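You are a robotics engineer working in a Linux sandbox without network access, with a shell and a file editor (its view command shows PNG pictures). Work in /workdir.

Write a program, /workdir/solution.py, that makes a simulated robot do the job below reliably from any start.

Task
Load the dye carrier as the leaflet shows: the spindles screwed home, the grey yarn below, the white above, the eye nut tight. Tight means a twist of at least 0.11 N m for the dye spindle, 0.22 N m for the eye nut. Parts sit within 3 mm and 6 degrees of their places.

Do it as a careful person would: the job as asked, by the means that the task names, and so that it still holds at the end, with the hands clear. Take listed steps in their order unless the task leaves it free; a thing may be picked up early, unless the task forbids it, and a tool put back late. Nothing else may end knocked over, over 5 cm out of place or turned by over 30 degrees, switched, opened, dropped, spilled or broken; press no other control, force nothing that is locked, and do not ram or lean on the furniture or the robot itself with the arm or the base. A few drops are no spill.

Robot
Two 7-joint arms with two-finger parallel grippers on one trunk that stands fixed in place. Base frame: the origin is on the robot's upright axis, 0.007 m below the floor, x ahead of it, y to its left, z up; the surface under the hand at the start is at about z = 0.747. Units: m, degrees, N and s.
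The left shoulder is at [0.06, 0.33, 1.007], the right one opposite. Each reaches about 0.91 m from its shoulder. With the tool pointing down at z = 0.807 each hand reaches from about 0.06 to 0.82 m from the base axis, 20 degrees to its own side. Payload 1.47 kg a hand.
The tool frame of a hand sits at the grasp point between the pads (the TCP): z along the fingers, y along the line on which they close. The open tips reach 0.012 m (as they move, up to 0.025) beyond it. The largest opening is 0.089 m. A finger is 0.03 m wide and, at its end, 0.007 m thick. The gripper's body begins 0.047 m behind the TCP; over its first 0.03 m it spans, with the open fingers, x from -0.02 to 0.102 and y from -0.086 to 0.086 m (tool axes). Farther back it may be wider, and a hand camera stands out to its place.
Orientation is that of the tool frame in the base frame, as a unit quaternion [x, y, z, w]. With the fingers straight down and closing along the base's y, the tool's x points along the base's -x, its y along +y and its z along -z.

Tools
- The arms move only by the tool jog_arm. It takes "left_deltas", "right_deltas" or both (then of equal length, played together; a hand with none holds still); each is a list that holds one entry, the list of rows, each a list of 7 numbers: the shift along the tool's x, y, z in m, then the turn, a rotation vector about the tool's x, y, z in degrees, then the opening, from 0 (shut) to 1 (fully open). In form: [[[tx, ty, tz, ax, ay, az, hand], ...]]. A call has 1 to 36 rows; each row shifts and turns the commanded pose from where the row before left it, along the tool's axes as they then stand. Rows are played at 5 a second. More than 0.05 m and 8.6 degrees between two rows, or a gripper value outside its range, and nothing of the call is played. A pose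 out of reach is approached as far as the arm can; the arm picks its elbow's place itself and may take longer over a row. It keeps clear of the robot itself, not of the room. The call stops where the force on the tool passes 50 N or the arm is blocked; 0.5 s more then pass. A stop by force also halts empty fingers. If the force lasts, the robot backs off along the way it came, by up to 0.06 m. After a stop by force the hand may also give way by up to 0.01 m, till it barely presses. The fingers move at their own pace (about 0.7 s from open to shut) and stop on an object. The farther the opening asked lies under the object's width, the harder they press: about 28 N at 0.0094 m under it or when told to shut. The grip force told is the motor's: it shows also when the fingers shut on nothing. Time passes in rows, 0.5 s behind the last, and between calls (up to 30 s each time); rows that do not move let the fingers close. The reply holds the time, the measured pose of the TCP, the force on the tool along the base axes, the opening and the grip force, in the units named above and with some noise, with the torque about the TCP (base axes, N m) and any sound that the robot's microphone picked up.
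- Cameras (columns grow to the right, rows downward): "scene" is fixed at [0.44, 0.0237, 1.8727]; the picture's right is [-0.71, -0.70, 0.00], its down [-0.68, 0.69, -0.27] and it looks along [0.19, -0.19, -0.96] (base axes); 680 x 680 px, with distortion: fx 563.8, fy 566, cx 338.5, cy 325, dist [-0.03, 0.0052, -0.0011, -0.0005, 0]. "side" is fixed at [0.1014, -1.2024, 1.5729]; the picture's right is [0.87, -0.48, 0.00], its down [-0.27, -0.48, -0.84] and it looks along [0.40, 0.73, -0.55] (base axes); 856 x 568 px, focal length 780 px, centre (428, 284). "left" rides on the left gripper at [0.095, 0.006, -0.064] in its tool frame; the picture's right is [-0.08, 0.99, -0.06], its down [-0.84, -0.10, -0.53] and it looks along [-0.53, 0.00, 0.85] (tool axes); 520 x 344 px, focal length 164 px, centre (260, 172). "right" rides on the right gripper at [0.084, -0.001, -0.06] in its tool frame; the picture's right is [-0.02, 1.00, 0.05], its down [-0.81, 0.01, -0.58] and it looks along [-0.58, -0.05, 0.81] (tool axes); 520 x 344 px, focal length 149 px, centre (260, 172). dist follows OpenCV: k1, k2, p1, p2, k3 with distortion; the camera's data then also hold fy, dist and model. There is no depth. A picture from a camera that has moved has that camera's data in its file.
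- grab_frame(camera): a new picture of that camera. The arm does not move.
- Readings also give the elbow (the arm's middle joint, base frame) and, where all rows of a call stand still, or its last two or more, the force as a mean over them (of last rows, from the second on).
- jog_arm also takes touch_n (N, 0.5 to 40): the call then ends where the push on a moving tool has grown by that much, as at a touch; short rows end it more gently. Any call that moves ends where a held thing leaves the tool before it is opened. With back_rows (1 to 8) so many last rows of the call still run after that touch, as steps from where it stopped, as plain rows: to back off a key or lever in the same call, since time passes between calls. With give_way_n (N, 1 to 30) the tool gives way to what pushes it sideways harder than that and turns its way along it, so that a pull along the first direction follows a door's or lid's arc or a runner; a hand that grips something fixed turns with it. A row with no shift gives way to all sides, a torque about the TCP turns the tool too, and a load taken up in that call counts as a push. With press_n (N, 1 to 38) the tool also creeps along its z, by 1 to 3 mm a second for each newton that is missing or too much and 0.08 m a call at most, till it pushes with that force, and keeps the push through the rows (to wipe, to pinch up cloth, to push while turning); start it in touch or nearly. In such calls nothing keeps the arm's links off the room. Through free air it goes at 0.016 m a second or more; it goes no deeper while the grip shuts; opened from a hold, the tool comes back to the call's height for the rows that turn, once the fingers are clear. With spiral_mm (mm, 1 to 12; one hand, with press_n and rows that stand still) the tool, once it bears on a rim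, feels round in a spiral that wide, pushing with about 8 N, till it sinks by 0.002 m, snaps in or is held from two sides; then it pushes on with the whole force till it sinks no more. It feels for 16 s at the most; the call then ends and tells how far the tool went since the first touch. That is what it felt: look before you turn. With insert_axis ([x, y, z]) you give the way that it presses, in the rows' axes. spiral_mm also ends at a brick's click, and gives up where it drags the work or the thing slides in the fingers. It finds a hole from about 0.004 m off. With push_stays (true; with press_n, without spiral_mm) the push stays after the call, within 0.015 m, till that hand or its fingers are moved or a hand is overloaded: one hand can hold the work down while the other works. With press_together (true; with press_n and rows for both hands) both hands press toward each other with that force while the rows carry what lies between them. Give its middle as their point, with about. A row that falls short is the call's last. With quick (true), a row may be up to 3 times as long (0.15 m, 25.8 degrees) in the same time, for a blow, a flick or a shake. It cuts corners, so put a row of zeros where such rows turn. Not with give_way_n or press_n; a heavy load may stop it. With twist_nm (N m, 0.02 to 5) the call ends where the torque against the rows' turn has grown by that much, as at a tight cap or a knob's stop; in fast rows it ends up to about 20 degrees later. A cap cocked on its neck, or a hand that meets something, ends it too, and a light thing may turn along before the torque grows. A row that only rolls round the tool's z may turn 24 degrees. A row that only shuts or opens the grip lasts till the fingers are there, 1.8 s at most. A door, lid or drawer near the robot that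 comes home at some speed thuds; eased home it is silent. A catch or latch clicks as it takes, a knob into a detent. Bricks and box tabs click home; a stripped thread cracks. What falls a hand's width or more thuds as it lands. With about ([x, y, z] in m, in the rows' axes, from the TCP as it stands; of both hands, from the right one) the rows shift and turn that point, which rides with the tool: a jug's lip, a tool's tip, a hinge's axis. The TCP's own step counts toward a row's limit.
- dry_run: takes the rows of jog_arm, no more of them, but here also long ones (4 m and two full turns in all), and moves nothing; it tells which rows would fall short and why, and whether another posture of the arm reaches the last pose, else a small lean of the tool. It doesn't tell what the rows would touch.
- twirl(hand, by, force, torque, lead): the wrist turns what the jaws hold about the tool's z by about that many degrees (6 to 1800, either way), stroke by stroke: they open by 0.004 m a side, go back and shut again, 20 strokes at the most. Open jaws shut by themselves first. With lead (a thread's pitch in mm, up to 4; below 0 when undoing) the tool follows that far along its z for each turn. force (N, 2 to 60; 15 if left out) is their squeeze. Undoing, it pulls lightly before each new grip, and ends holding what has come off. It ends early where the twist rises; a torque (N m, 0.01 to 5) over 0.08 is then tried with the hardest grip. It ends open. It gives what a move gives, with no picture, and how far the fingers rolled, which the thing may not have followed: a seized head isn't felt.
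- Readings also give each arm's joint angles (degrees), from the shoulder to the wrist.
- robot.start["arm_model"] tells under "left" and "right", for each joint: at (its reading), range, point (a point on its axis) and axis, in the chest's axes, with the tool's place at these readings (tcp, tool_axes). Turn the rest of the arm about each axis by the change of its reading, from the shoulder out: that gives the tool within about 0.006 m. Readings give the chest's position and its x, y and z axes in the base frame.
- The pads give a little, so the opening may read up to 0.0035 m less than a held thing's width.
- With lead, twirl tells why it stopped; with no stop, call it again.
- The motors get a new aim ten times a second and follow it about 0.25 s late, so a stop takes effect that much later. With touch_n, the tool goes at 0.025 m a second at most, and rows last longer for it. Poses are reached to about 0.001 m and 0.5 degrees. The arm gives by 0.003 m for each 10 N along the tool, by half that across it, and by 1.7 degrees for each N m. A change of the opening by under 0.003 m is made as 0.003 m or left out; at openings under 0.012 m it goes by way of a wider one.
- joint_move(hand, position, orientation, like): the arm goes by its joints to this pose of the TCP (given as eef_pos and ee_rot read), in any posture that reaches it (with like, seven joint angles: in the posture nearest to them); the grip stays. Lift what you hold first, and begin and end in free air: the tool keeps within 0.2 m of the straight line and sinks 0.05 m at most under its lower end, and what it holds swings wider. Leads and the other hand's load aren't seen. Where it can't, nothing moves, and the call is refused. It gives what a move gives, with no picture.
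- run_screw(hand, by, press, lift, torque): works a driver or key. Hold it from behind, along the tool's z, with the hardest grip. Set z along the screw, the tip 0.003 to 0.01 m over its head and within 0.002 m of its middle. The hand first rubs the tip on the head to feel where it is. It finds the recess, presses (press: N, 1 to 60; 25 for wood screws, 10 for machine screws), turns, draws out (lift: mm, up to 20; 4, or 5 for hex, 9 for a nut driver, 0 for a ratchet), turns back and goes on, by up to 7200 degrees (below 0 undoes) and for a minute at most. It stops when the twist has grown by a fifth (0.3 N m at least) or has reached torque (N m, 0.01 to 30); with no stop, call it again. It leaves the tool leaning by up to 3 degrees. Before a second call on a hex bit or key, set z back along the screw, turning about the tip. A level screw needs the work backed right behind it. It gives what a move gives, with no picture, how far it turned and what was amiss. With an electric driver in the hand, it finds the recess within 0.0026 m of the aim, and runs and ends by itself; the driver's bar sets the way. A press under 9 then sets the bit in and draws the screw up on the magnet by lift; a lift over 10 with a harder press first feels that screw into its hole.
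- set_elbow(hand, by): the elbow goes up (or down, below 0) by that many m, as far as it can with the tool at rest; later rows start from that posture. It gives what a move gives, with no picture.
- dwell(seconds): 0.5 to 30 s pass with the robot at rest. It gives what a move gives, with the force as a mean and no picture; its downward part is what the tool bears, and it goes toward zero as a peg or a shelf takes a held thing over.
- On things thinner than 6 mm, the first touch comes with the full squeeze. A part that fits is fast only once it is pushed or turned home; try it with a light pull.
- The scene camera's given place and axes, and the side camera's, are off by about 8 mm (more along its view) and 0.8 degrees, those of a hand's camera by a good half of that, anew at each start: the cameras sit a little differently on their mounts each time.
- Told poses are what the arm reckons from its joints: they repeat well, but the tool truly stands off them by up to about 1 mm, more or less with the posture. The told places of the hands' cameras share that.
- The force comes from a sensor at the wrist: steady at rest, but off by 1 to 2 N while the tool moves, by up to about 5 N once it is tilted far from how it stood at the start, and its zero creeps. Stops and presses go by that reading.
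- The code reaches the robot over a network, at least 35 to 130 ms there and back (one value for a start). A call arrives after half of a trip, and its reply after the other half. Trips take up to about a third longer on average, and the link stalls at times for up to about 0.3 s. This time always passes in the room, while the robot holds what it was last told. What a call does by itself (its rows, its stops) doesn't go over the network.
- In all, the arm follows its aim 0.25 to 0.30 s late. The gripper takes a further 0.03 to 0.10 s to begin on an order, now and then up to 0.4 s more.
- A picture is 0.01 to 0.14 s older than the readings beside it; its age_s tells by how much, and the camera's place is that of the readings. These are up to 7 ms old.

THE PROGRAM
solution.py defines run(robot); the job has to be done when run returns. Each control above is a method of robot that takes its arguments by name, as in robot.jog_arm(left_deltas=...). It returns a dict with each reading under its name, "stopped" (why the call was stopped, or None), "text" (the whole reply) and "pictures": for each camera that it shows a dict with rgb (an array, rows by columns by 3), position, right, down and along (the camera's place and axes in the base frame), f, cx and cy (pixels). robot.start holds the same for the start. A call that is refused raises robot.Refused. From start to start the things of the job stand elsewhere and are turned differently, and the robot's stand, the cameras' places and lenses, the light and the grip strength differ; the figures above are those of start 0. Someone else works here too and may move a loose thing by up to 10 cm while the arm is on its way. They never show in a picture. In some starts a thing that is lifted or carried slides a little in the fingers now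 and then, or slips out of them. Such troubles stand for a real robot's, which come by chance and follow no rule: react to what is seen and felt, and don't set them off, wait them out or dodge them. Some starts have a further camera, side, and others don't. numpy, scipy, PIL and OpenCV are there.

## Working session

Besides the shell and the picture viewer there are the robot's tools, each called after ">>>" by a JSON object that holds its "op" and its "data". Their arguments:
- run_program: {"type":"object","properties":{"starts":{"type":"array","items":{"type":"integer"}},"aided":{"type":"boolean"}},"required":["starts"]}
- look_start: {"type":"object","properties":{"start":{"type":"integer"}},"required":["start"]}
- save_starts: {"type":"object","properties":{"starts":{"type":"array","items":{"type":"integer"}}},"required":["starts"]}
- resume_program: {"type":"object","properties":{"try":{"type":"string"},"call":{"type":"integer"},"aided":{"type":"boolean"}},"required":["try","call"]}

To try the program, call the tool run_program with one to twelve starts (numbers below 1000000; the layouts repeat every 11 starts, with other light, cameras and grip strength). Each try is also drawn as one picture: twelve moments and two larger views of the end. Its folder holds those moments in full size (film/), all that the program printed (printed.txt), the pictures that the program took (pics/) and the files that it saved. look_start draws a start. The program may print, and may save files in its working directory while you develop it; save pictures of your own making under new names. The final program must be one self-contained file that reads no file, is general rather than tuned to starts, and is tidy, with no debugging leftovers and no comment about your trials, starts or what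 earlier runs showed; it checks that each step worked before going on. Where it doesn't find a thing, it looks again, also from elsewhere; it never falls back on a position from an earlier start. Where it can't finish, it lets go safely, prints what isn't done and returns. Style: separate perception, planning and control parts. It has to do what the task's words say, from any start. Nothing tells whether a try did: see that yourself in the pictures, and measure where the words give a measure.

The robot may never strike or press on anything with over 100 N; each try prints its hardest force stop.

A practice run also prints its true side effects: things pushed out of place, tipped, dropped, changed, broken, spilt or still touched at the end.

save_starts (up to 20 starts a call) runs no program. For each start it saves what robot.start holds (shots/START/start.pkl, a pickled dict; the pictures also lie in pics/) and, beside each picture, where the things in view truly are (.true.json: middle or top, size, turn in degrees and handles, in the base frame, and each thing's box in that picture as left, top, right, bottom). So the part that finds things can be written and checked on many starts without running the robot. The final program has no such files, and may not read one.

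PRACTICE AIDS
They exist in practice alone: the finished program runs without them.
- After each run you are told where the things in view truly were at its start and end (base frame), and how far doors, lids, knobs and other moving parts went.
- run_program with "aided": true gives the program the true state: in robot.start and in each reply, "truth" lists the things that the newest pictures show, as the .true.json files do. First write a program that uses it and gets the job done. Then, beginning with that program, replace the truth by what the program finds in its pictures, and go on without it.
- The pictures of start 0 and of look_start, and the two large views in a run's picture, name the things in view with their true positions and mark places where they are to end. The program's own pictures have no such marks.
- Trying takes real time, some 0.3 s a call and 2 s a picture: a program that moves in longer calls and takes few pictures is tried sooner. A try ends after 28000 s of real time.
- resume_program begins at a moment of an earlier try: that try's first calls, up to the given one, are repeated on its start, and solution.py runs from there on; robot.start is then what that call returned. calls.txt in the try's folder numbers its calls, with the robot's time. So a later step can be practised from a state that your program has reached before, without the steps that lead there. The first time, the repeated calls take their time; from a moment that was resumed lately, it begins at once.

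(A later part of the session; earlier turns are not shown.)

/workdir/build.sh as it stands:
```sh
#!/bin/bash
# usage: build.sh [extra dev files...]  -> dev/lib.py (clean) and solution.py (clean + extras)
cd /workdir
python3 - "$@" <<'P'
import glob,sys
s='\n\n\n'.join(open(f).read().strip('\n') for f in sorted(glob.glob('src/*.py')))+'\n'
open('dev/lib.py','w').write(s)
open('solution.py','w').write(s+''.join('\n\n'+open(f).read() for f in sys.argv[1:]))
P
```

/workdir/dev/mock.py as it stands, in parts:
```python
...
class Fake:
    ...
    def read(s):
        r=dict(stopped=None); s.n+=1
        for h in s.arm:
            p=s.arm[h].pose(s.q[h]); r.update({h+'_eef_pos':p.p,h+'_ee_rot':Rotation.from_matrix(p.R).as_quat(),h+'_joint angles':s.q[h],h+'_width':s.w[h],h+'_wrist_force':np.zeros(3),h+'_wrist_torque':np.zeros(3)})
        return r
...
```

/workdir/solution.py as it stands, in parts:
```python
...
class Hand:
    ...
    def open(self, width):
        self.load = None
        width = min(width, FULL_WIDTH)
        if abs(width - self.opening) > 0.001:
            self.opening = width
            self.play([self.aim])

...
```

>>> {"op": "run_program", "data": {"starts": [69,74,109,102,86,122,128,121,116,125,129,105], "aided": true}}

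```text
start 69: the program ran to its end; ended at 1586 s after 886 calls; force stops 0; side effects: none; picture: runs/049_start69/film.png
truly, at the start (base frame, m): carrier base middle [0.65, 0.069, 0.822], turned -84.0 degrees; grey trial package middle [0.796, 0.371, 0.757], turned 17.0 degrees; white trial package middle [0.67, -0.073, 0.757], turned -1.0 degrees; package spacer middle [0.541, 0.46, 0.74], turned -104.0 degrees; sealing cone middle [0.532, -0.136, 0.742], turned -12.0 degrees; grey trial package middle [0.742, -0.112, 0.757], turned 103.0 degrees; white trial package middle [0.782, 0.072, 0.757], turned -146.0 degrees; package spacer middle [0.546, -0.054, 0.74], turned -77.0 degrees; sealing cone middle [0.615, -0.341, 0.742], turned -57.0 degrees; grey trial package middle [0.427, 0.221, 0.757], turned 167.0 degrees; white trial package middle [0.503, 0.277, 0.757], turned 145.0 degrees; package spacer middle [0.779, 0.161, 0.74], turned -62.0 degrees; sealing cone middle [0.642, -0.453, 0.742], turned -26.0 degrees; star plate middle [0.753, -0.323, 0.752], turned -83.0 degrees; thick washer middle [0.596, 0.325, 0.739], turned 109.0 degrees; dye spindle middle [0.584, 0.464, 0.747], turned -166.0 degrees
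truly, at the end (base frame, m): carrier base middle [0.487, 0.074, 0.822], turned -80.0 degrees; grey trial package middle [0.449, 0.12, 0.794], turned 116.0 degrees; white trial package middle [0.449, 0.119, 0.846], turned 70.0 degrees; package spacer middle [0.449, 0.119, 0.82], turned -25.0 degrees; sealing cone middle [0.545, 0.084, 0.875], turned 52.0 degrees; grey trial package middle [0.467, 0.019, 0.794], turned 7.0 degrees; white trial package middle [0.466, 0.019, 0.846], turned 158.0 degrees; package spacer middle [0.545, 0.085, 0.82], turned -96.0 degrees; sealing cone middle [0.45, 0.119, 0.875], turned 33.0 degrees; grey trial package middle [0.545, 0.085, 0.794], turned -162.0 degrees; white trial package middle [0.545, 0.084, 0.846], turned 154.0 degrees; package spacer middle [0.467, 0.019, 0.82], turned -123.0 degrees; sealing cone middle [0.467, 0.019, 0.875], turned 15.0 degrees; star plate middle [0.478, 0.086, 0.884], turned 40.0 degrees; thick washer middle [0.488, 0.074, 0.89], turned 108.0 degrees; dye spindle middle [0.467, 0.018, 0.823], turned -156.0 degrees
Trouble: the right hand shut to 28 mm, not on 42 mm.
The carrier is loaded.

start 74: the program ran to its end; ended at 1613 s after 916 calls; force stops 0; side effects: none; picture: runs/049_start74/film.png
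truly, at the start (base frame, m): carrier base middle [0.746, -0.149, 0.829], turned 71.0 degrees; grey trial package middle [0.72, 0.11, 0.758], turned 21.0 degrees; white trial package middle [0.505, 0.253, 0.758], turned -178.0 degrees; package spacer middle [0.622, -0.542, 0.739], turned -11.0 degrees; sealing cone middle [0.715, -0.313, 0.741], turned 105.0 degrees; grey trial package middle [0.52, -0.118, 0.758], turned -110.0 degrees; white trial package middle [0.448, -0.066, 0.758], turned -58.0 degrees; package spacer middle [0.722, 0.202, 0.739], turned 25.0 degrees; sealing cone middle [0.47, 0.148, 0.741], turned -61.0 degrees; grey trial package middle [0.566, -0.468, 0.758], turned 67.0 degrees; white trial package middle [0.622, -0.363, 0.758], turned 77.0 degrees; package spacer middle [0.557, -0.217, 0.739], turned -118.0 degrees; sealing cone middle [0.602, 0.089, 0.741], turned 86.0 degrees; star plate middle [0.803, -0.557, 0.751], turned -87.0 degrees; thick washer middle [0.714, -0.393, 0.738], turned -141.0 degrees; dye spindle middle [0.83, 0.171, 0.747], turned 177.0 degrees
truly, at the end (base frame, m): carrier base middle [0.444, -0.128, 0.829], turned 74.0 degrees; grey trial package middle [0.461, -0.192, 0.798], turned -4.0 degrees; white trial package middle [0.46, -0.191, 0.856], turned 77.0 degrees; package spacer middle [0.46, -0.191, 0.827], turned -36.0 degrees; sealing cone middle [0.459, -0.191, 0.887], turned 79.0 degrees; grey trial package middle [0.491, -0.083, 0.798], turned -120.0 degrees; white trial package middle [0.382, -0.111, 0.856], turned -56.0 degrees; package spacer middle [0.491, -0.084, 0.827], turned 40.0 degrees; sealing cone middle [0.491, -0.083, 0.887], turned -47.0 degrees; grey trial package middle [0.382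, -0.11, 0.798], turned -142.0 degrees; white trial package middle [0.491, -0.084, 0.856], turned 140.0 degrees; package spacer middle [0.382, -0.111, 0.827], turned -7.0 degrees; sealing cone middle [0.382, -0.111, 0.887], turned 79.0 degrees; star plate middle [0.456, -0.117, 0.898], turned -47.0 degrees; thick washer middle [0.444, -0.128, 0.905], turned -159.0 degrees; dye spindle middle [0.381, -0.11, 0.83], turned 161.0 degrees
The carrier is loaded.

start 109: the program ran to its end; ended at 1648 s after 909 calls; force stops 0; side effects: none; picture: runs/049_start109/film.png
truly, at the start (base frame, m): carrier base middle [0.741, -0.17, 0.828], turned -84.0 degrees; grey trial package middle [0.503, -0.425, 0.765], turned -167.0 degrees; white trial package middle [0.704, -0.305, 0.765], turned -124.0 degrees; package spacer middle [0.508, 0.172, 0.748], turned -96.0 degrees; sealing cone middle [0.403, -0.499, 0.75], turned 23.0 degrees; grey trial package middle [0.627, 0.176, 0.765], turned -79.0 degrees; white trial package middle [0.414, -0.134, 0.765], turned -19.0 degrees; package spacer middle [0.908, -0.343, 0.748], turned -101.0 degrees; sealing cone middle [0.51, -0.211, 0.75], turned -39.0 degrees; grey trial package middle [0.789, 0.035, 0.765], turned -81.0 degrees; white trial package middle [0.475, 0.075, 0.765], turned -103.0 degrees; package spacer middle [0.754, 0.168, 0.748], turned -21.0 degrees; sealing cone middle [0.395, 0.227, 0.75], turned -83.0 degrees; star plate middle [0.789, -0.441, 0.76], turned -91.0 degrees; thick washer middle [0.566, -0.074, 0.747], turned 36.0 degrees; dye spindle middle [0.868, 0.316, 0.755], turned -123.0 degrees
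truly, at the end (base frame, m): carrier base middle [0.52, -0.056, 0.828], turned -75.0 degrees; grey trial package middle [0.479, -0.014, 0.801], turned -62.0 degrees; white trial package middle [0.576, -0.041, 0.853], turned -83.0 degrees; package spacer middle [0.576, -0.04, 0.827], turned -59.0 degrees; sealing cone middle [0.506, -0.112, 0.881], turned 88.0 degrees; grey trial package middle [0.576, -0.04, 0.801], turned -75.0 degrees; white trial package middle [0.505, -0.112, 0.853], turned -45.0 degrees; package spacer middle [0.506, -0.112, 0.827], turned -177.0 degrees; sealing cone middle [0.479, -0.015, 0.881], turned 8.0 degrees; grey trial package middle [0.506, -0.112, 0.801], turned -130.0 degrees; white trial package middle [0.48, -0.014, 0.853], turned -148.0 degrees; package spacer middle [0.479, -0.014, 0.827], turned -136.0 degrees; sealing cone middle [0.576, -0.041, 0.881], turned -31.0 degrees; star plate middle [0.535, -0.052, 0.89], turned -75.0 degrees; thick washer middle [0.521, -0.056, 0.896], turned 80.0 degrees; dye spindle middle [0.506, -0.112, 0.83], turned -117.0 degrees
Trouble: the grey package slipped out of the right hand.
Trouble: the star plate slipped out of the right hand.
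The carrier is loaded.

start 102: the program ran to its end; ended at 1492 s after 842 calls; force stops 0; side effects: none; picture: runs/049_start102/film.png
truly, at the start (base frame, m): carrier base middle [0.65, 0.069, 0.822], turned -84.0 degrees; grey trial package middle [0.796, 0.371, 0.757], turned 17.0 degrees; white trial package middle [0.67, -0.073, 0.757], turned -1.0 degrees; package spacer middle [0.541, 0.46, 0.74], turned -104.0 degrees; sealing cone middle [0.532, -0.136, 0.742], turned -12.0 degrees; grey trial package middle [0.742, -0.112, 0.757], turned 103.0 degrees; white trial package middle [0.782, 0.072, 0.757], turned -146.0 degrees; package spacer middle [0.546, -0.054, 0.74], turned -77.0 degrees; sealing cone middle [0.615, -0.341, 0.742], turned -57.0 degrees; grey trial package middle [0.427, 0.221, 0.757], turned 167.0 degrees; white trial package middle [0.503, 0.277, 0.757], turned 145.0 degrees; package spacer middle [0.779, 0.161, 0.74], turned -62.0 degrees; sealing cone middle [0.642, -0.453, 0.742], turned -26.0 degrees; star plate middle [0.753, -0.323, 0.752], turned -83.0 degrees; thick washer middle [0.596, 0.325, 0.739], turned 109.0 degrees; dye spindle middle [0.584, 0.464, 0.747], turned -166.0 degrees
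truly, at the end (base frame, m): carrier base middle [0.489, 0.069, 0.822], turned -79.0 degrees; grey trial package middle [0.469, 0.014, 0.794], turned -70.0 degrees; white trial package middle [0.45, 0.114, 0.846], turned 75.0 degrees; package spacer middle [0.548, 0.08, 0.82], turned -118.0 degrees; sealing cone middle [0.547, 0.08, 0.875], turned 18.0 degrees; grey trial package middle [0.451, 0.115, 0.794], turned 180.0 degrees; white trial package middle [0.47, 0.014, 0.846], turned 159.0 degrees; package spacer middle [0.451, 0.114, 0.82], turned 62.0 degrees; sealing cone middle [0.451, 0.114, 0.875], turned 34.0 degrees; grey trial package middle [0.548, 0.081, 0.794], turned -161.0 degrees; white trial package middle [0.547, 0.081, 0.846], turned 155.0 degrees; package spacer middle [0.47, 0.013, 0.82], turned -125.0 degrees; sealing cone middle [0.47, 0.014, 0.875], turned 69.0 degrees; star plate middle [0.503, 0.072, 0.884], turned -79.0 degrees; thick washer middle [0.49, 0.07, 0.89], turned 98.0 degrees; dye spindle middle [0.47, 0.013, 0.823], turned 24.0 degrees
Trouble: the sealing cone slipped out of the right hand.
The carrier is loaded.

start 86: the program ran to its end; ended at 1447 s after 841 calls; force stops 0; side effects: none; picture: runs/049_start86/film.png
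truly, at the start (base frame, m): carrier base middle [0.637, -0.085, 0.816], turned -75.0 degrees; grey trial package middle [0.805, 0.264, 0.752], turned -21.0 degrees; white trial package middle [0.697, -0.234, 0.752], turned -94.0 degrees; package spacer middle [0.447, 0.105, 0.735], turned -43.0 degrees; sealing cone middle [0.892, -0.373, 0.737], turned 112.0 degrees; grey trial package middle [0.465, -0.095, 0.752], turned -25.0 degrees; white trial package middle [0.526, -0.484, 0.752], turned -120.0 degrees; package spacer middle [0.779, -0.35, 0.735], turned 153.0 degrees; sealing cone middle [0.719, 0.172, 0.737], turned 49.0 degrees; grey trial package middle [0.398, 0.013, 0.752], turned -35.0 degrees; white trial package middle [0.493, -0.019, 0.752], turned 35.0 degrees; package spacer middle [0.595, -0.296, 0.735], turned 173.0 degrees; sealing cone middle [0.626, 0.366, 0.737], turned 84.0 degrees; star plate middle [0.739, -0.51, 0.747], turned -99.0 degrees; thick washer middle [0.8, -0.266, 0.734], turned 62.0 degrees; dye spindle middle [0.501, 0.386, 0.742], turned -176.0 degrees
truly, at the end (base frame, m): carrier base middle [0.482, -0.089, 0.816], turned -71.0 degrees; grey trial package middle [0.471, -0.148, 0.788], turned -86.0 degrees; white trial package middle [0.472, -0.147, 0.84], turned -65.0 degrees; package spacer middle [0.537, -0.069, 0.814], turned -26.0 degrees; sealing cone middle [0.472, -0.146, 0.868], turned 160.0 degrees; grey trial package middle [0.538, -0.069, 0.788], turned -66.0 degrees; white trial package middle [0.437, -0.051, 0.84], turned -111.0 degrees; package spacer middle [0.471, -0.147, 0.814], turned 86.0 degrees; sealing cone middle [0.438, -0.051, 0.868], turned -22.0 degrees; grey trial package middle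 [0.437, -0.051, 0.788], turned 163.0 degrees; white trial package middle [0.537, -0.07, 0.84], turned -10.0 degrees; package spacer middle [0.437, -0.051, 0.814], turned -77.0 degrees; sealing cone middle [0.537, -0.07, 0.868], turned 64.0 degrees; star plate middle [0.496, -0.084, 0.878], turned -70.0 degrees; thick washer middle [0.482, -0.089, 0.884], turned 122.0 degrees; dye spindle middle [0.537, -0.07, 0.817], turned -92.0 degrees
The carrier is loaded.

start 122: the program ran to its end; ended at 1705 s after 923 calls; force stops 0; side effects: none; picture: runs/049_start122/film.png
truly, at the start (base frame, m): carrier base middle [0.679, 0.078, 0.832], turned -87.0 degrees; grey trial package middle [0.857, 0.155, 0.769], turned 122.0 degrees; white trial package middle [0.606, -0.154, 0.769], turned 158.0 degrees; package spacer middle [0.762, -0.087, 0.751], turned 91.0 degrees; sealing cone middle [0.564, -0.11, 0.753], turned 33.0 degrees; grey trial package middle [0.469, -0.014, 0.769], turned 55.0 degrees; white trial package middle [0.542, 0.464, 0.769], turned 20.0 degrees; package spacer middle [0.667, 0.449, 0.751], turned -115.0 degrees; sealing cone middle [0.507, 0.249, 0.753], turned -17.0 degrees; grey trial package middle [0.859, 0.005, 0.769], turned 30.0 degrees; white trial package middle [0.758, 0.445, 0.769], turned 83.0 degrees; package spacer middle [0.745, -0.369, 0.751], turned 69.0 degrees; sealing cone middle [0.608, -0.296, 0.753], turned 32.0 degrees; star plate middle [0.746, -0.316, 0.764], turned -111.0 degrees; thick washer middle [0.685, 0.562, 0.751], turned 177.0 degrees; dye spindle middle [0.636, 0.446, 0.763], turned 127.0 degrees
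truly, at the end (base frame, m): carrier base middle [0.443, 0.123, 0.832], turned -94.0 degrees; grey trial package middle [0.417, 0.175, 0.805], turned -136.0 degrees; white trial package middle [0.501, 0.119, 0.857], turned 153.0 degrees; package spacer middle [0.411, 0.074, 0.831], turned -14.0 degrees; sealing cone middle [0.411, 0.074, 0.884], turned 40.0 degrees; grey trial package middle [0.501, 0.119, 0.805], turned 21.0 degrees; white trial package middle [0.418, 0.175, 0.857], turned -24.0 degrees; package spacer middle [0.501, 0.119, 0.831], turned -164.0 degrees; sealing cone middle [0.501, 0.119, 0.884], turned -36.0 degrees; grey trial package middle [0.411, 0.074, 0.805], turned -47.0 degrees; white trial package middle [0.411, 0.075, 0.857], turned -41.0 degrees; package spacer middle [0.417, 0.175, 0.831], turned 109.0 degrees; sealing cone middle [0.418, 0.175, 0.884], turned 109.0 degrees; star plate middle [0.459, 0.122, 0.894], turned -94.0 degrees; thick washer middle [0.443, 0.123, 0.9], turned 133.0 degrees; dye spindle middle [0.411, 0.074, 0.833], turned -10.0 degrees
Trouble: the eye nut slipped out of the left hand.
The carrier is loaded.

start 128: the program ran to its end; ended at 1638 s after 918 calls; force stops 0; side effects: none; picture: runs/049_start128/film.png
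truly, at the start (base frame, m): carrier base middle [0.688, -0.105, 0.833], turned 65.0 degrees; grey trial package middle [0.799, -0.259, 0.769], turned 128.0 degrees; white trial package middle [0.471, 0.011, 0.769], turned -33.0 degrees; package spacer middle [0.703, -0.393, 0.751], turned 26.0 degrees; sealing cone middle [0.623, 0.273, 0.753], turned 116.0 degrees; grey trial package middle [0.786, 0.057, 0.769], turned -165.0 degrees; white trial package middle [0.574, -0.291, 0.769], turned 179.0 degrees; package spacer middle [0.44, -0.212, 0.751], turned 175.0 degrees; sealing cone middle [0.687, -0.54, 0.753], turned 141.0 degrees; grey trial package middle [0.586, -0.505, 0.769], turned 81.0 degrees; white trial package middle [0.514, 0.137, 0.769], turned -128.0 degrees; package spacer middle [0.757, 0.202, 0.751], turned -105.0 degrees; sealing cone middle [0.486, 0.321, 0.753], turned 146.0 degrees; star plate middle [0.763, -0.461, 0.763], turned -88.0 degrees; thick washer middle [0.542, -0.431, 0.75], turned 110.0 degrees; dye spindle middle [0.541, -0.122, 0.759], turned 162.0 degrees
truly, at the end (base frame, m): carrier base middle [0.485, -0.089, 0.833], turned 74.0 degrees; grey trial package middle [0.5, -0.146, 0.806], turned 89.0 degrees; white trial package middle [0.428, -0.073, 0.858], turned -44.0 degrees; package spacer middle [0.5, -0.147, 0.832], turned -11.0 degrees; sealing cone middle [0.5, -0.147, 0.887], turned 107.0 degrees; grey trial package middle [0.428, -0.073, 0.806], turned 57.0 degrees; white trial package middle [0.528, -0.046, 0.858], turned -178.0 degrees; package spacer middle [0.428, -0.072, 0.832], turned 105.0 degrees; sealing cone middle [0.428, -0.072, 0.887], turned 148.0 degrees; grey trial package middle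 [0.528, -0.047, 0.806], turned 109.0 degrees; white trial package middle [0.5, -0.146, 0.858], turned 148.0 degrees; package spacer middle [0.529, -0.047, 0.832], turned -93.0 degrees; sealing cone middle [0.528, -0.047, 0.887], turned 151.0 degrees; star plate middle [0.496, -0.078, 0.897], turned -46.0 degrees; thick washer middle [0.486, -0.088, 0.903], turned -175.0 degrees; dye spindle middle [0.428, -0.072, 0.835], turned 53.0 degrees
Trouble: the sealing cone slipped out of the left hand.
Trouble: the right hand fell short of its aim.
The carrier is loaded.

start 121: the program ran to its end; ended at 1565 s after 895 calls; force stops 0; side effects: none; picture: runs/049_start121/film.png
truly, at the start (base frame, m): carrier base middle [0.716, -0.155, 0.836], turned 36.0 degrees; grey trial package middle [0.55, 0.154, 0.77], turned 141.0 degrees; white trial package middle [0.756, -0.358, 0.77], turned 83.0 degrees; package spacer middle [0.635, -0.406, 0.751], turned 79.0 degrees; sealing cone middle [0.476, -0.366, 0.753], turned -107.0 degrees; grey trial package middle [0.473, 0.287, 0.77], turned 71.0 degrees; white trial package middle [0.563, -0.471, 0.77], turned -132.0 degrees; package spacer middle [0.554, 0.27, 0.751], turned -117.0 degrees; sealing cone middle [0.842, 0.182, 0.753], turned 169.0 degrees; grey trial package middle [0.717, 0.186, 0.77], turned 60.0 degrees; white trial package middle [0.638, -0.574, 0.77], turned 92.0 degrees; package spacer middle [0.505, -0.211, 0.751], turned -65.0 degrees; sealing cone middle [0.867, -0.515, 0.753], turned -155.0 degrees; star plate middle [0.77, -0.483, 0.763], turned -75.0 degrees; thick washer middle [0.633, 0.3, 0.751], turned 169.0 degrees; dye spindle middle [0.814, 0.245,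 0.759], turned 74.0 degrees
truly, at the end (base frame, m): carrier base middle [0.483, -0.086, 0.836], turned 43.0 degrees; grey trial package middle [0.441, -0.042, 0.807], turned 146.0 degrees; white trial package middle [0.466, -0.145, 0.862], turned 116.0 degrees; package spacer middle [0.441, -0.042, 0.835], turned -178.0 degrees; sealing cone middle [0.542, -0.072, 0.891], turned -54.0 degrees; grey trial package middle [0.542, -0.072, 0.807], turned 100.0 degrees; white trial package middle [0.542, -0.072, 0.862], turned -60.0 degrees; package spacer middle [0.465, -0.145, 0.834], turned -178.0 degrees; sealing cone middle [0.441, -0.041, 0.891], turned 112.0 degrees; grey trial package middle [0.465, -0.144, 0.807], turned -6.0 degrees; white trial package middle [0.441, -0.042, 0.862], turned 95.0 degrees; package spacer middle [0.543, -0.072, 0.834], turned -31.0 degrees; sealing cone middle [0.465, -0.145, 0.891], turned -103.0 degrees; star plate middle [0.498, -0.083, 0.901], turned -77.0 degrees; thick washer middle [0.483, -0.086, 0.907], turned 162.0 degrees; dye spindle middle [0.441, -0.041, 0.837], turned -65.0 degrees
Trouble: the package spacer slipped out of the left hand.
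The carrier is loaded.

start 116: the program ran to its end; ended at 1653 s after 893 calls; force stops 0; side effects: none; picture: runs/049_start116/film.png
truly, at the start (base frame, m): carrier base middle [0.698, 0.161, 0.833], turned -173.0 degrees; grey trial package middle [0.734, -0.012, 0.764], turned 27.0 degrees; white trial package middle [0.535, 0.368, 0.764], turned -171.0 degrees; package spacer middle [0.495, 0.549, 0.745], turned 158.0 degrees; sealing cone middle [0.757, 0.471, 0.747], turned -71.0 degrees; grey trial package middle [0.594, -0.133, 0.764], turned 139.0 degrees; white trial package middle [0.452, -0.003, 0.764], turned 62.0 degrees; package spacer middle [0.824, 0.556, 0.745], turned -26.0 degrees; sealing cone middle [0.468, -0.289, 0.747], turned 135.0 degrees; grey trial package middle [0.305, 0.434, 0.764], turned -99.0 degrees; white trial package middle [0.416, 0.407, 0.764], turned 16.0 degrees; package spacer middle [0.606, -0.027, 0.745], turned 110.0 degrees; sealing cone middle [0.532, -0.11, 0.747], turned -105.0 degrees; star plate middle [0.738, -0.296, 0.757], turned -76.0 degrees; thick washer middle [0.67, -0.233, 0.745], turned 161.0 degrees; dye spindle middle [0.496, 0.171, 0.753], turned -168.0 degrees
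truly, at the end (base frame, m): carrier base middle [0.484, 0.093, 0.833], turned -171.0 degrees; grey trial package middle [0.493, 0.029, 0.803], turned -33.0 degrees; white trial package middle [0.493, 0.031, 0.859], turned 146.0 degrees; package spacer middle [0.533, 0.133, 0.831], turned 151.0 degrees; sealing cone middle [0.533, 0.132, 0.889], turned -42.0 degrees; grey trial package middle [0.533, 0.133, 0.803], turned 164.0 degrees; white trial package middle [0.534, 0.132, 0.859], turned 93.0 degrees; package spacer middle [0.493, 0.03, 0.831], turned -127.0 degrees; sealing cone middle [0.425, 0.116, 0.889], turned 143.0 degrees; grey trial package middle [0.425, 0.115, 0.803], turned 140.0 degrees; white trial package middle [0.425, 0.116, 0.859], turned -48.0 degrees; package spacer middle [0.425, 0.116, 0.831], turned -154.0 degrees; sealing cone middle [0.494, 0.031, 0.889], turned -66.0 degrees; star plate middle [0.495, 0.103, 0.9], turned -51.0 degrees; thick washer middle [0.484, 0.093, 0.906], turned -123.0 degrees; dye spindle middle [0.425, 0.116, 0.834], turned -75.0 degrees
Trouble: the white package slipped out of the right hand.
Trouble: the dye spindle isn't where it was.
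Trouble: the dye spindle slipped out of the left hand.
Trouble: the grey package slipped out of the left hand.
Trouble: the grey package slipped out of the right hand.
Trouble: the left hand shut to 41 mm, not on 55 mm.
The carrier is loaded.

start 125: the program ran to its end; ended at 1552 s after 875 calls; force stops 0; side effects: none; picture: runs/049_start125/film.png
truly, at the start (base frame, m): carrier base middle [0.511, -0.063, 0.834], turned -97.0 degrees; grey trial package middle [0.724, 0.553, 0.77], turned -179.0 degrees; white trial package middle [0.35, -0.134, 0.77], turned -162.0 degrees; package spacer middle [0.521, -0.245, 0.753], turned 72.0 degrees; sealing cone middle [0.736, 0.429, 0.755], turned 51.0 degrees; grey trial package middle [0.356, -0.335, 0.77], turned 34.0 degrees; white trial package middle [0.556, 0.352, 0.77], turned -71.0 degrees; package spacer middle [0.542, 0.517, 0.753], turned 59.0 degrees; sealing cone middle [0.608, -0.218, 0.755], turned 108.0 degrees; grey trial package middle [0.728, 0.309, 0.77], turned 70.0 degrees; white trial package middle [0.723, -0.042, 0.77], turned 58.0 degrees; package spacer middle [0.721, -0.182, 0.753], turned -165.0 degrees; sealing cone middle [0.817, 0.068, 0.755], turned 18.0 degrees; star plate middle [0.714, -0.341, 0.765], turned -91.0 degrees; thick washer middle [0.886, 0.245, 0.752], turned 103.0 degrees; dye spindle middle [0.565, 0.118, 0.76], turned -77.0 degrees
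truly, at the end (base frame, m): carrier base middle [0.511, -0.063, 0.834], turned -97.0 degrees; grey trial package middle [0.476, -0.11, 0.807], turned 68.0 degrees; white trial package middle [0.487, -0.01, 0.859], turned -107.0 degrees; package spacer middle [0.475, -0.11, 0.833], turned -35.0 degrees; sealing cone middle [0.476, -0.11, 0.887], turned 15.0 degrees; grey trial package middle [0.569, -0.07, 0.807], turned 98.0 degrees; white trial package middle [0.476, -0.11, 0.859], turned -159.0 degrees; package spacer middle [0.487, -0.01, 0.833], turned 125.0 degrees; sealing cone middle [0.487, -0.01, 0.887], turned 172.0 degrees; grey trial package middle [0.487, -0.01, 0.807], turned 159.0 degrees; white trial package middle [0.569, -0.071, 0.859], turned 64.0 degrees; package spacer middle [0.569, -0.07, 0.833], turned -142.0 degrees; sealing cone middle [0.569, -0.071, 0.887], turned 0.0 degrees; star plate middle [0.525, -0.065, 0.896], turned -97.0 degrees; thick washer middle [0.511, -0.063, 0.902], turned -1.0 degrees; dye spindle middle [0.476, -0.11, 0.835], turned 110.0 degrees
Trouble: the right hand shut to 37 mm, not on 51 mm.
Trouble: the sealing cone slipped out of the left hand.
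Trouble: the thick washer slipped out of the left hand.
The carrier is loaded.

start 129: the program ran to its end; ended at 1609 s after 893 calls; force stops 0; side effects: none; picture: runs/049_start129/film.png
truly, at the start (base frame, m): carrier base middle [0.746, -0.149, 0.829], turned 71.0 degrees; grey trial package middle [0.72, 0.11, 0.758], turned 21.0 degrees; white trial package middle [0.505, 0.253, 0.758], turned -178.0 degrees; package spacer middle [0.622, -0.542, 0.739], turned -11.0 degrees; sealing cone middle [0.715, -0.313, 0.741], turned 105.0 degrees; grey trial package middle [0.52, -0.118, 0.758], turned -110.0 degrees; white trial package middle [0.448, -0.066, 0.758], turned -58.0 degrees; package spacer middle [0.722, 0.202, 0.739], turned 25.0 degrees; sealing cone middle [0.47, 0.148, 0.741], turned -61.0 degrees; grey trial package middle [0.566, -0.468, 0.758], turned 67.0 degrees; white trial package middle [0.622, -0.363, 0.758], turned 77.0 degrees; package spacer middle [0.557, -0.217, 0.739], turned -118.0 degrees; sealing cone middle [0.602, 0.089, 0.741], turned 86.0 degrees; star plate middle [0.803, -0.557, 0.751], turned -87.0 degrees; thick washer middle [0.714, -0.393, 0.738], turned -141.0 degrees; dye spindle middle [0.83, 0.171, 0.747], turned 177.0 degrees
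truly, at the end (base frame, m): carrier base middle [0.443, -0.133, 0.829], turned 77.0 degrees; grey trial package middle [0.461, -0.196, 0.798], turned 0.0 degrees; white trial package middle [0.462, -0.195, 0.856], turned 80.0 degrees; package spacer middle [0.462, -0.196, 0.827], turned -32.0 degrees; sealing cone middle [0.462, -0.196, 0.887], turned 172.0 degrees; grey trial package middle [0.38, -0.118, 0.798], turned 150.0 degrees; white trial package middle [0.38, -0.118, 0.856], turned -67.0 degrees; sealing cone middle [0.488, -0.086, 0.887], turned -126.0 degrees; grey trial package middle [0.487, -0.086, 0.798], turned 92.0 degrees; white trial package middle [0.488, -0.087, 0.856], turned 143.0 degrees; package spacer middle [0.38, -0.119, 0.827], turned 56.0 degrees; sealing cone middle [0.38, -0.119, 0.887], turned 83.0 degrees; star plate middle [0.455, -0.121, 0.898], turned -43.0 degrees; thick washer middle [0.443, -0.134, 0.905], turned -97.0 degrees; dye spindle middle [0.462, -0.196, 0.83], turned -24.0 degrees; dye spindle middle [0.488, -0.086, 0.83], turned -62.0 degrees
Trouble: the right hand shut to 37 mm, not on 51 mm.
Trouble: the star plate slipped out of the right hand.
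The carrier is loaded.

start 105: the program ran to its end; ended at 1501 s after 861 calls; force stops 0; side effects: none; picture: runs/049_start105/film.png
truly, at the start (base frame, m): carrier base middle [0.698, 0.161, 0.833], turned -173.0 degrees; grey trial package middle [0.734, -0.012, 0.764], turned 27.0 degrees; white trial package middle [0.535, 0.368, 0.764], turned -171.0 degrees; package spacer middle [0.495, 0.549, 0.745], turned 158.0 degrees; sealing cone middle [0.757, 0.471, 0.747], turned -71.0 degrees; grey trial package middle [0.594, -0.133, 0.764], turned 139.0 degrees; white trial package middle [0.452, -0.003, 0.764], turned 62.0 degrees; package spacer middle [0.824, 0.556, 0.745], turned -26.0 degrees; sealing cone middle [0.468, -0.289, 0.747], turned 135.0 degrees; grey trial package middle [0.305, 0.434, 0.764], turned -99.0 degrees; white trial package middle [0.416, 0.407, 0.764], turned 16.0 degrees; package spacer middle [0.606, -0.027, 0.745], turned 110.0 degrees; sealing cone middle [0.532, -0.11, 0.747], turned -105.0 degrees; star plate middle [0.738, -0.296, 0.757], turned -76.0 degrees; thick washer middle [0.67, -0.233, 0.745], turned 161.0 degrees; dye spindle middle [0.496, 0.171, 0.753], turned -168.0 degrees
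truly, at the end (base frame, m): carrier base middle [0.485, 0.085, 0.833], turned -173.0 degrees; grey trial package middle [0.492, 0.022, 0.803], turned -53.0 degrees; white trial package middle [0.427, 0.11, 0.859], turned -174.0 degrees; package spacer middle [0.427, 0.11, 0.831], turned -32.0 degrees; sealing cone middle [0.493, 0.023, 0.889], turned -174.0 degrees; grey trial package middle [0.536, 0.123, 0.803], turned 155.0 degrees; white trial package middle [0.493, 0.023, 0.859], turned 98.0 degrees; package spacer middle [0.492, 0.022, 0.831], turned -94.0 degrees; sealing cone middle [0.536, 0.123, 0.889], turned 162.0 degrees; grey trial package middle [0.426, 0.11, 0.803], turned 77.0 degrees; white trial package middle [0.535, 0.123, 0.859], turned 4.0 degrees; package spacer middle [0.535, 0.123, 0.831], turned 142.0 degrees; sealing cone middle [0.427, 0.11, 0.889], turned -108.0 degrees; star plate middle [0.497, 0.095, 0.9], turned -53.0 degrees; thick washer middle [0.485, 0.085, 0.906], turned 169.0 degrees; dye spindle middle [0.536, 0.123, 0.834], turned 32.0 degrees
The carrier is loaded.
```

```bash
cd /workdir && diff -r src /tmp/src_046 && echo "src unchanged"; cat dev/twists.py | head -20; python dev/twists.py 049; for d in runs/049_*; do echo -n "${d#runs/049_start}: "; grep "TOUCH.*rise" $d/trace.txt | tail -4 | awk '{printf "%s ", $NF}'; echo; done
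```

```text
src unchanged
import glob,re,sys,numpy as np
fin=[]
for f in sorted(glob.glob(f'/workdir/runs/{sys.argv[1]}_*/trace.txt')):
    out=[]; cur=None; prev=None; axis=None; q=None; last=[]
    for l in open(f):
        m=re.match(r'\s+TOUCH (\[.*\]) rise (\S+)',l)
        if m: axis=np.array(eval(m[1]))
        if l.startswith('CHECKPOINT') and 'step' in l:
            if cur: out.append(' '.join(cur[:1]+cur[1:][-6:]))
            if last: fin.append(last[-2:]); last=[]
            cur=None; step=l
        w=l.split()
        if len(w)<18 or w[7]!='F': continue
        p,F,T=(np.array(w[a:a+3],float) for a in(4,8,12))
        if w[3].endswith('run_spindle_down/roll') and float(w[16])<.02: last.append(round(abs(float(w[18])-q)))
        q=float(w[18])
        tw=(T+np.cross(p-axis,F))[2] if axis is not None and 'spindle' in step else T[2]
        if 'wrench/grip' in w[3]: cur=[f'i{prev*100:.0f}']
        elif 'wrench' in w[3] and cur: cur.append(('' if 'turn' in w[3] else 'd')+f'{tw*100:.0f}')
        prev=tw
102 i-0 d16 18 25 d18 25 d23 | i-1 31 d29 | i8 10 17 29 d25 29 d29 | i-1 41 d29 47 d30 51 d35
105 i1 8 14 18 13 37 d35 | i3 18 22 21 22 44 d43 | i-1 12 15 16 17 21 d20 | i3 50 d33 50 d36 55 d38
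109 i-1 3 12 16 29 d31 | i1 18 15 28 d20 22 d24 | i5 22 19 26 d23 29 d26 | i-2 40 d25 39 d25 44 d33
116 i7 23 22 28 d24 37 d30 | i-1 31 d30 | i-1 14 22 d15 23 d23 | i-1 36 d32 44 d31 50 d34
121 i3 22 21 22 21 36 d35 | i-1 20 d14 22 d17 22 d23 | i2 18 18 20 22 38 d38 | i1 46 d30 40 d30 50 d35
122 i13 33 32 34 d26 48 d43 | i-1 17 18 20 d19 29 d29 | i-15 8 d-3 20 d16 | i-1 43 d27 46 d30 50 d36
125 i1 16 16 21 d19 24 d22 | i-12 1 18 d13 | i-6 13 12 14 d11 19 d18 | i2 42 d31 48 d34 54 d41
128 i-5 d13 16 d9 8 22 d17 | i-4 17 d14 16 d16 | i8 30 d26 31 d25 39 d39 | i1 41 d28 47 d34 43 d37
129 i-7 9 11 12 8 20 d17 | i-2 d15 14 22 d13 38 d34 | i4 20 18 21 22 27 d28 | i-1 42 d27 43 d32 44 d33
69 i14 12 31 30 26 35 d34 | i-52 -35 -36 -30 d-31 | i14 26 21 22 20 35 d37 | i-1 45 d27 36 d26 42 d38
74 i-3 10 15 18 d14 49 d48 | i-6 17 d14 15 d12 19 d19 | i-8 8 10 13 d10 17 d13 | i0 d27 41 d29 33 54 d42
86 i6 31 d30 | i4 21 26 d23 22 30 d27 | i5 25 d22 27 d21 35 d25 | i0 46 d29 47 d33 51 d34
[[1, 0], [3, 1], [0, 1], [0, 2], [2, 6], [4, 12], [1, 2], [6, 6], [4, 13], [0, 2], [2, 8], [3, 2], [4, 7], [4, 3], [0, 6], [0, 2], [1, 2], [9, 8], [3, 4], [2, 1], [3, 2], [0, 2], [3, 3], [13, 7], [4, 2], [5, 3], [6, 4], [2, 3], [8, 0], [4, 8], [4, 3], [8, 1], [4, 3], [12, 2], [1, 1], [7, 0]]
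102: -0.4 -0.2 -0.3 1.1 
105: 0.2 0.2 0.6 0.9 
109: 0.7 0.6 1.0 1.4 
116: 0.4 0.1 0.2 0.7 
121: 0.5 0.7 0.6 0.8 
122: 0.6 -0.1 -0.2 1.2 
125: 0.7 -0.7 0.4 0.9 
128: 0.5 0.3 0.4 1.3 
129: 0.3 0.4 0.3 1.4 
69: 0.5 0.4 0.5 0.8 
74: 0.9 0.9 0.9 1.0 
86: 0.6 0.5 0.8 0.8 
```

```bash
cd /workdir && ./build.sh && python -m py_compile solution.py && wc -l solution.py && awk 'length>120' solution.py; python dev/unused.py; grep -n -i -E "truth|debug|spy|pickle|trial|TODO" solution.py; md5sum solution.py
```

```text
2740 solution.py
unused top []
outline 209 {'eye'}
attrs never read []
29bb008d41be4bbd5465f433c1f9587f  solution.py
```

```bash
cd /workdir && md5sum solution.py && wc -l solution.py && python -c "import ast,sys; ast.parse(open('solution.py').read()); print('ok')" && grep -n "open(\|pickle\|truth" solution.py | head
```

```text
29bb008d41be4bbd5465f433c1f9587f  solution.py
2740 solution.py
ok
2013:    def open(self, width):
2117:        hand.open(max(hand.opening, hand.width + 0.012))
2140:        hand.open(FULL_WIDTH)
2165:        hand.open(0.0)
2255:        hand.open(grasp.opening)
2265:        hand.open(grasp.opening)
2339:                hand.open(hand.width + 0.012)
2390:        taker.open(hold.opening)
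2399:        giver.open(giver.width + 0.02)
2523:                hand.open(opening)
```

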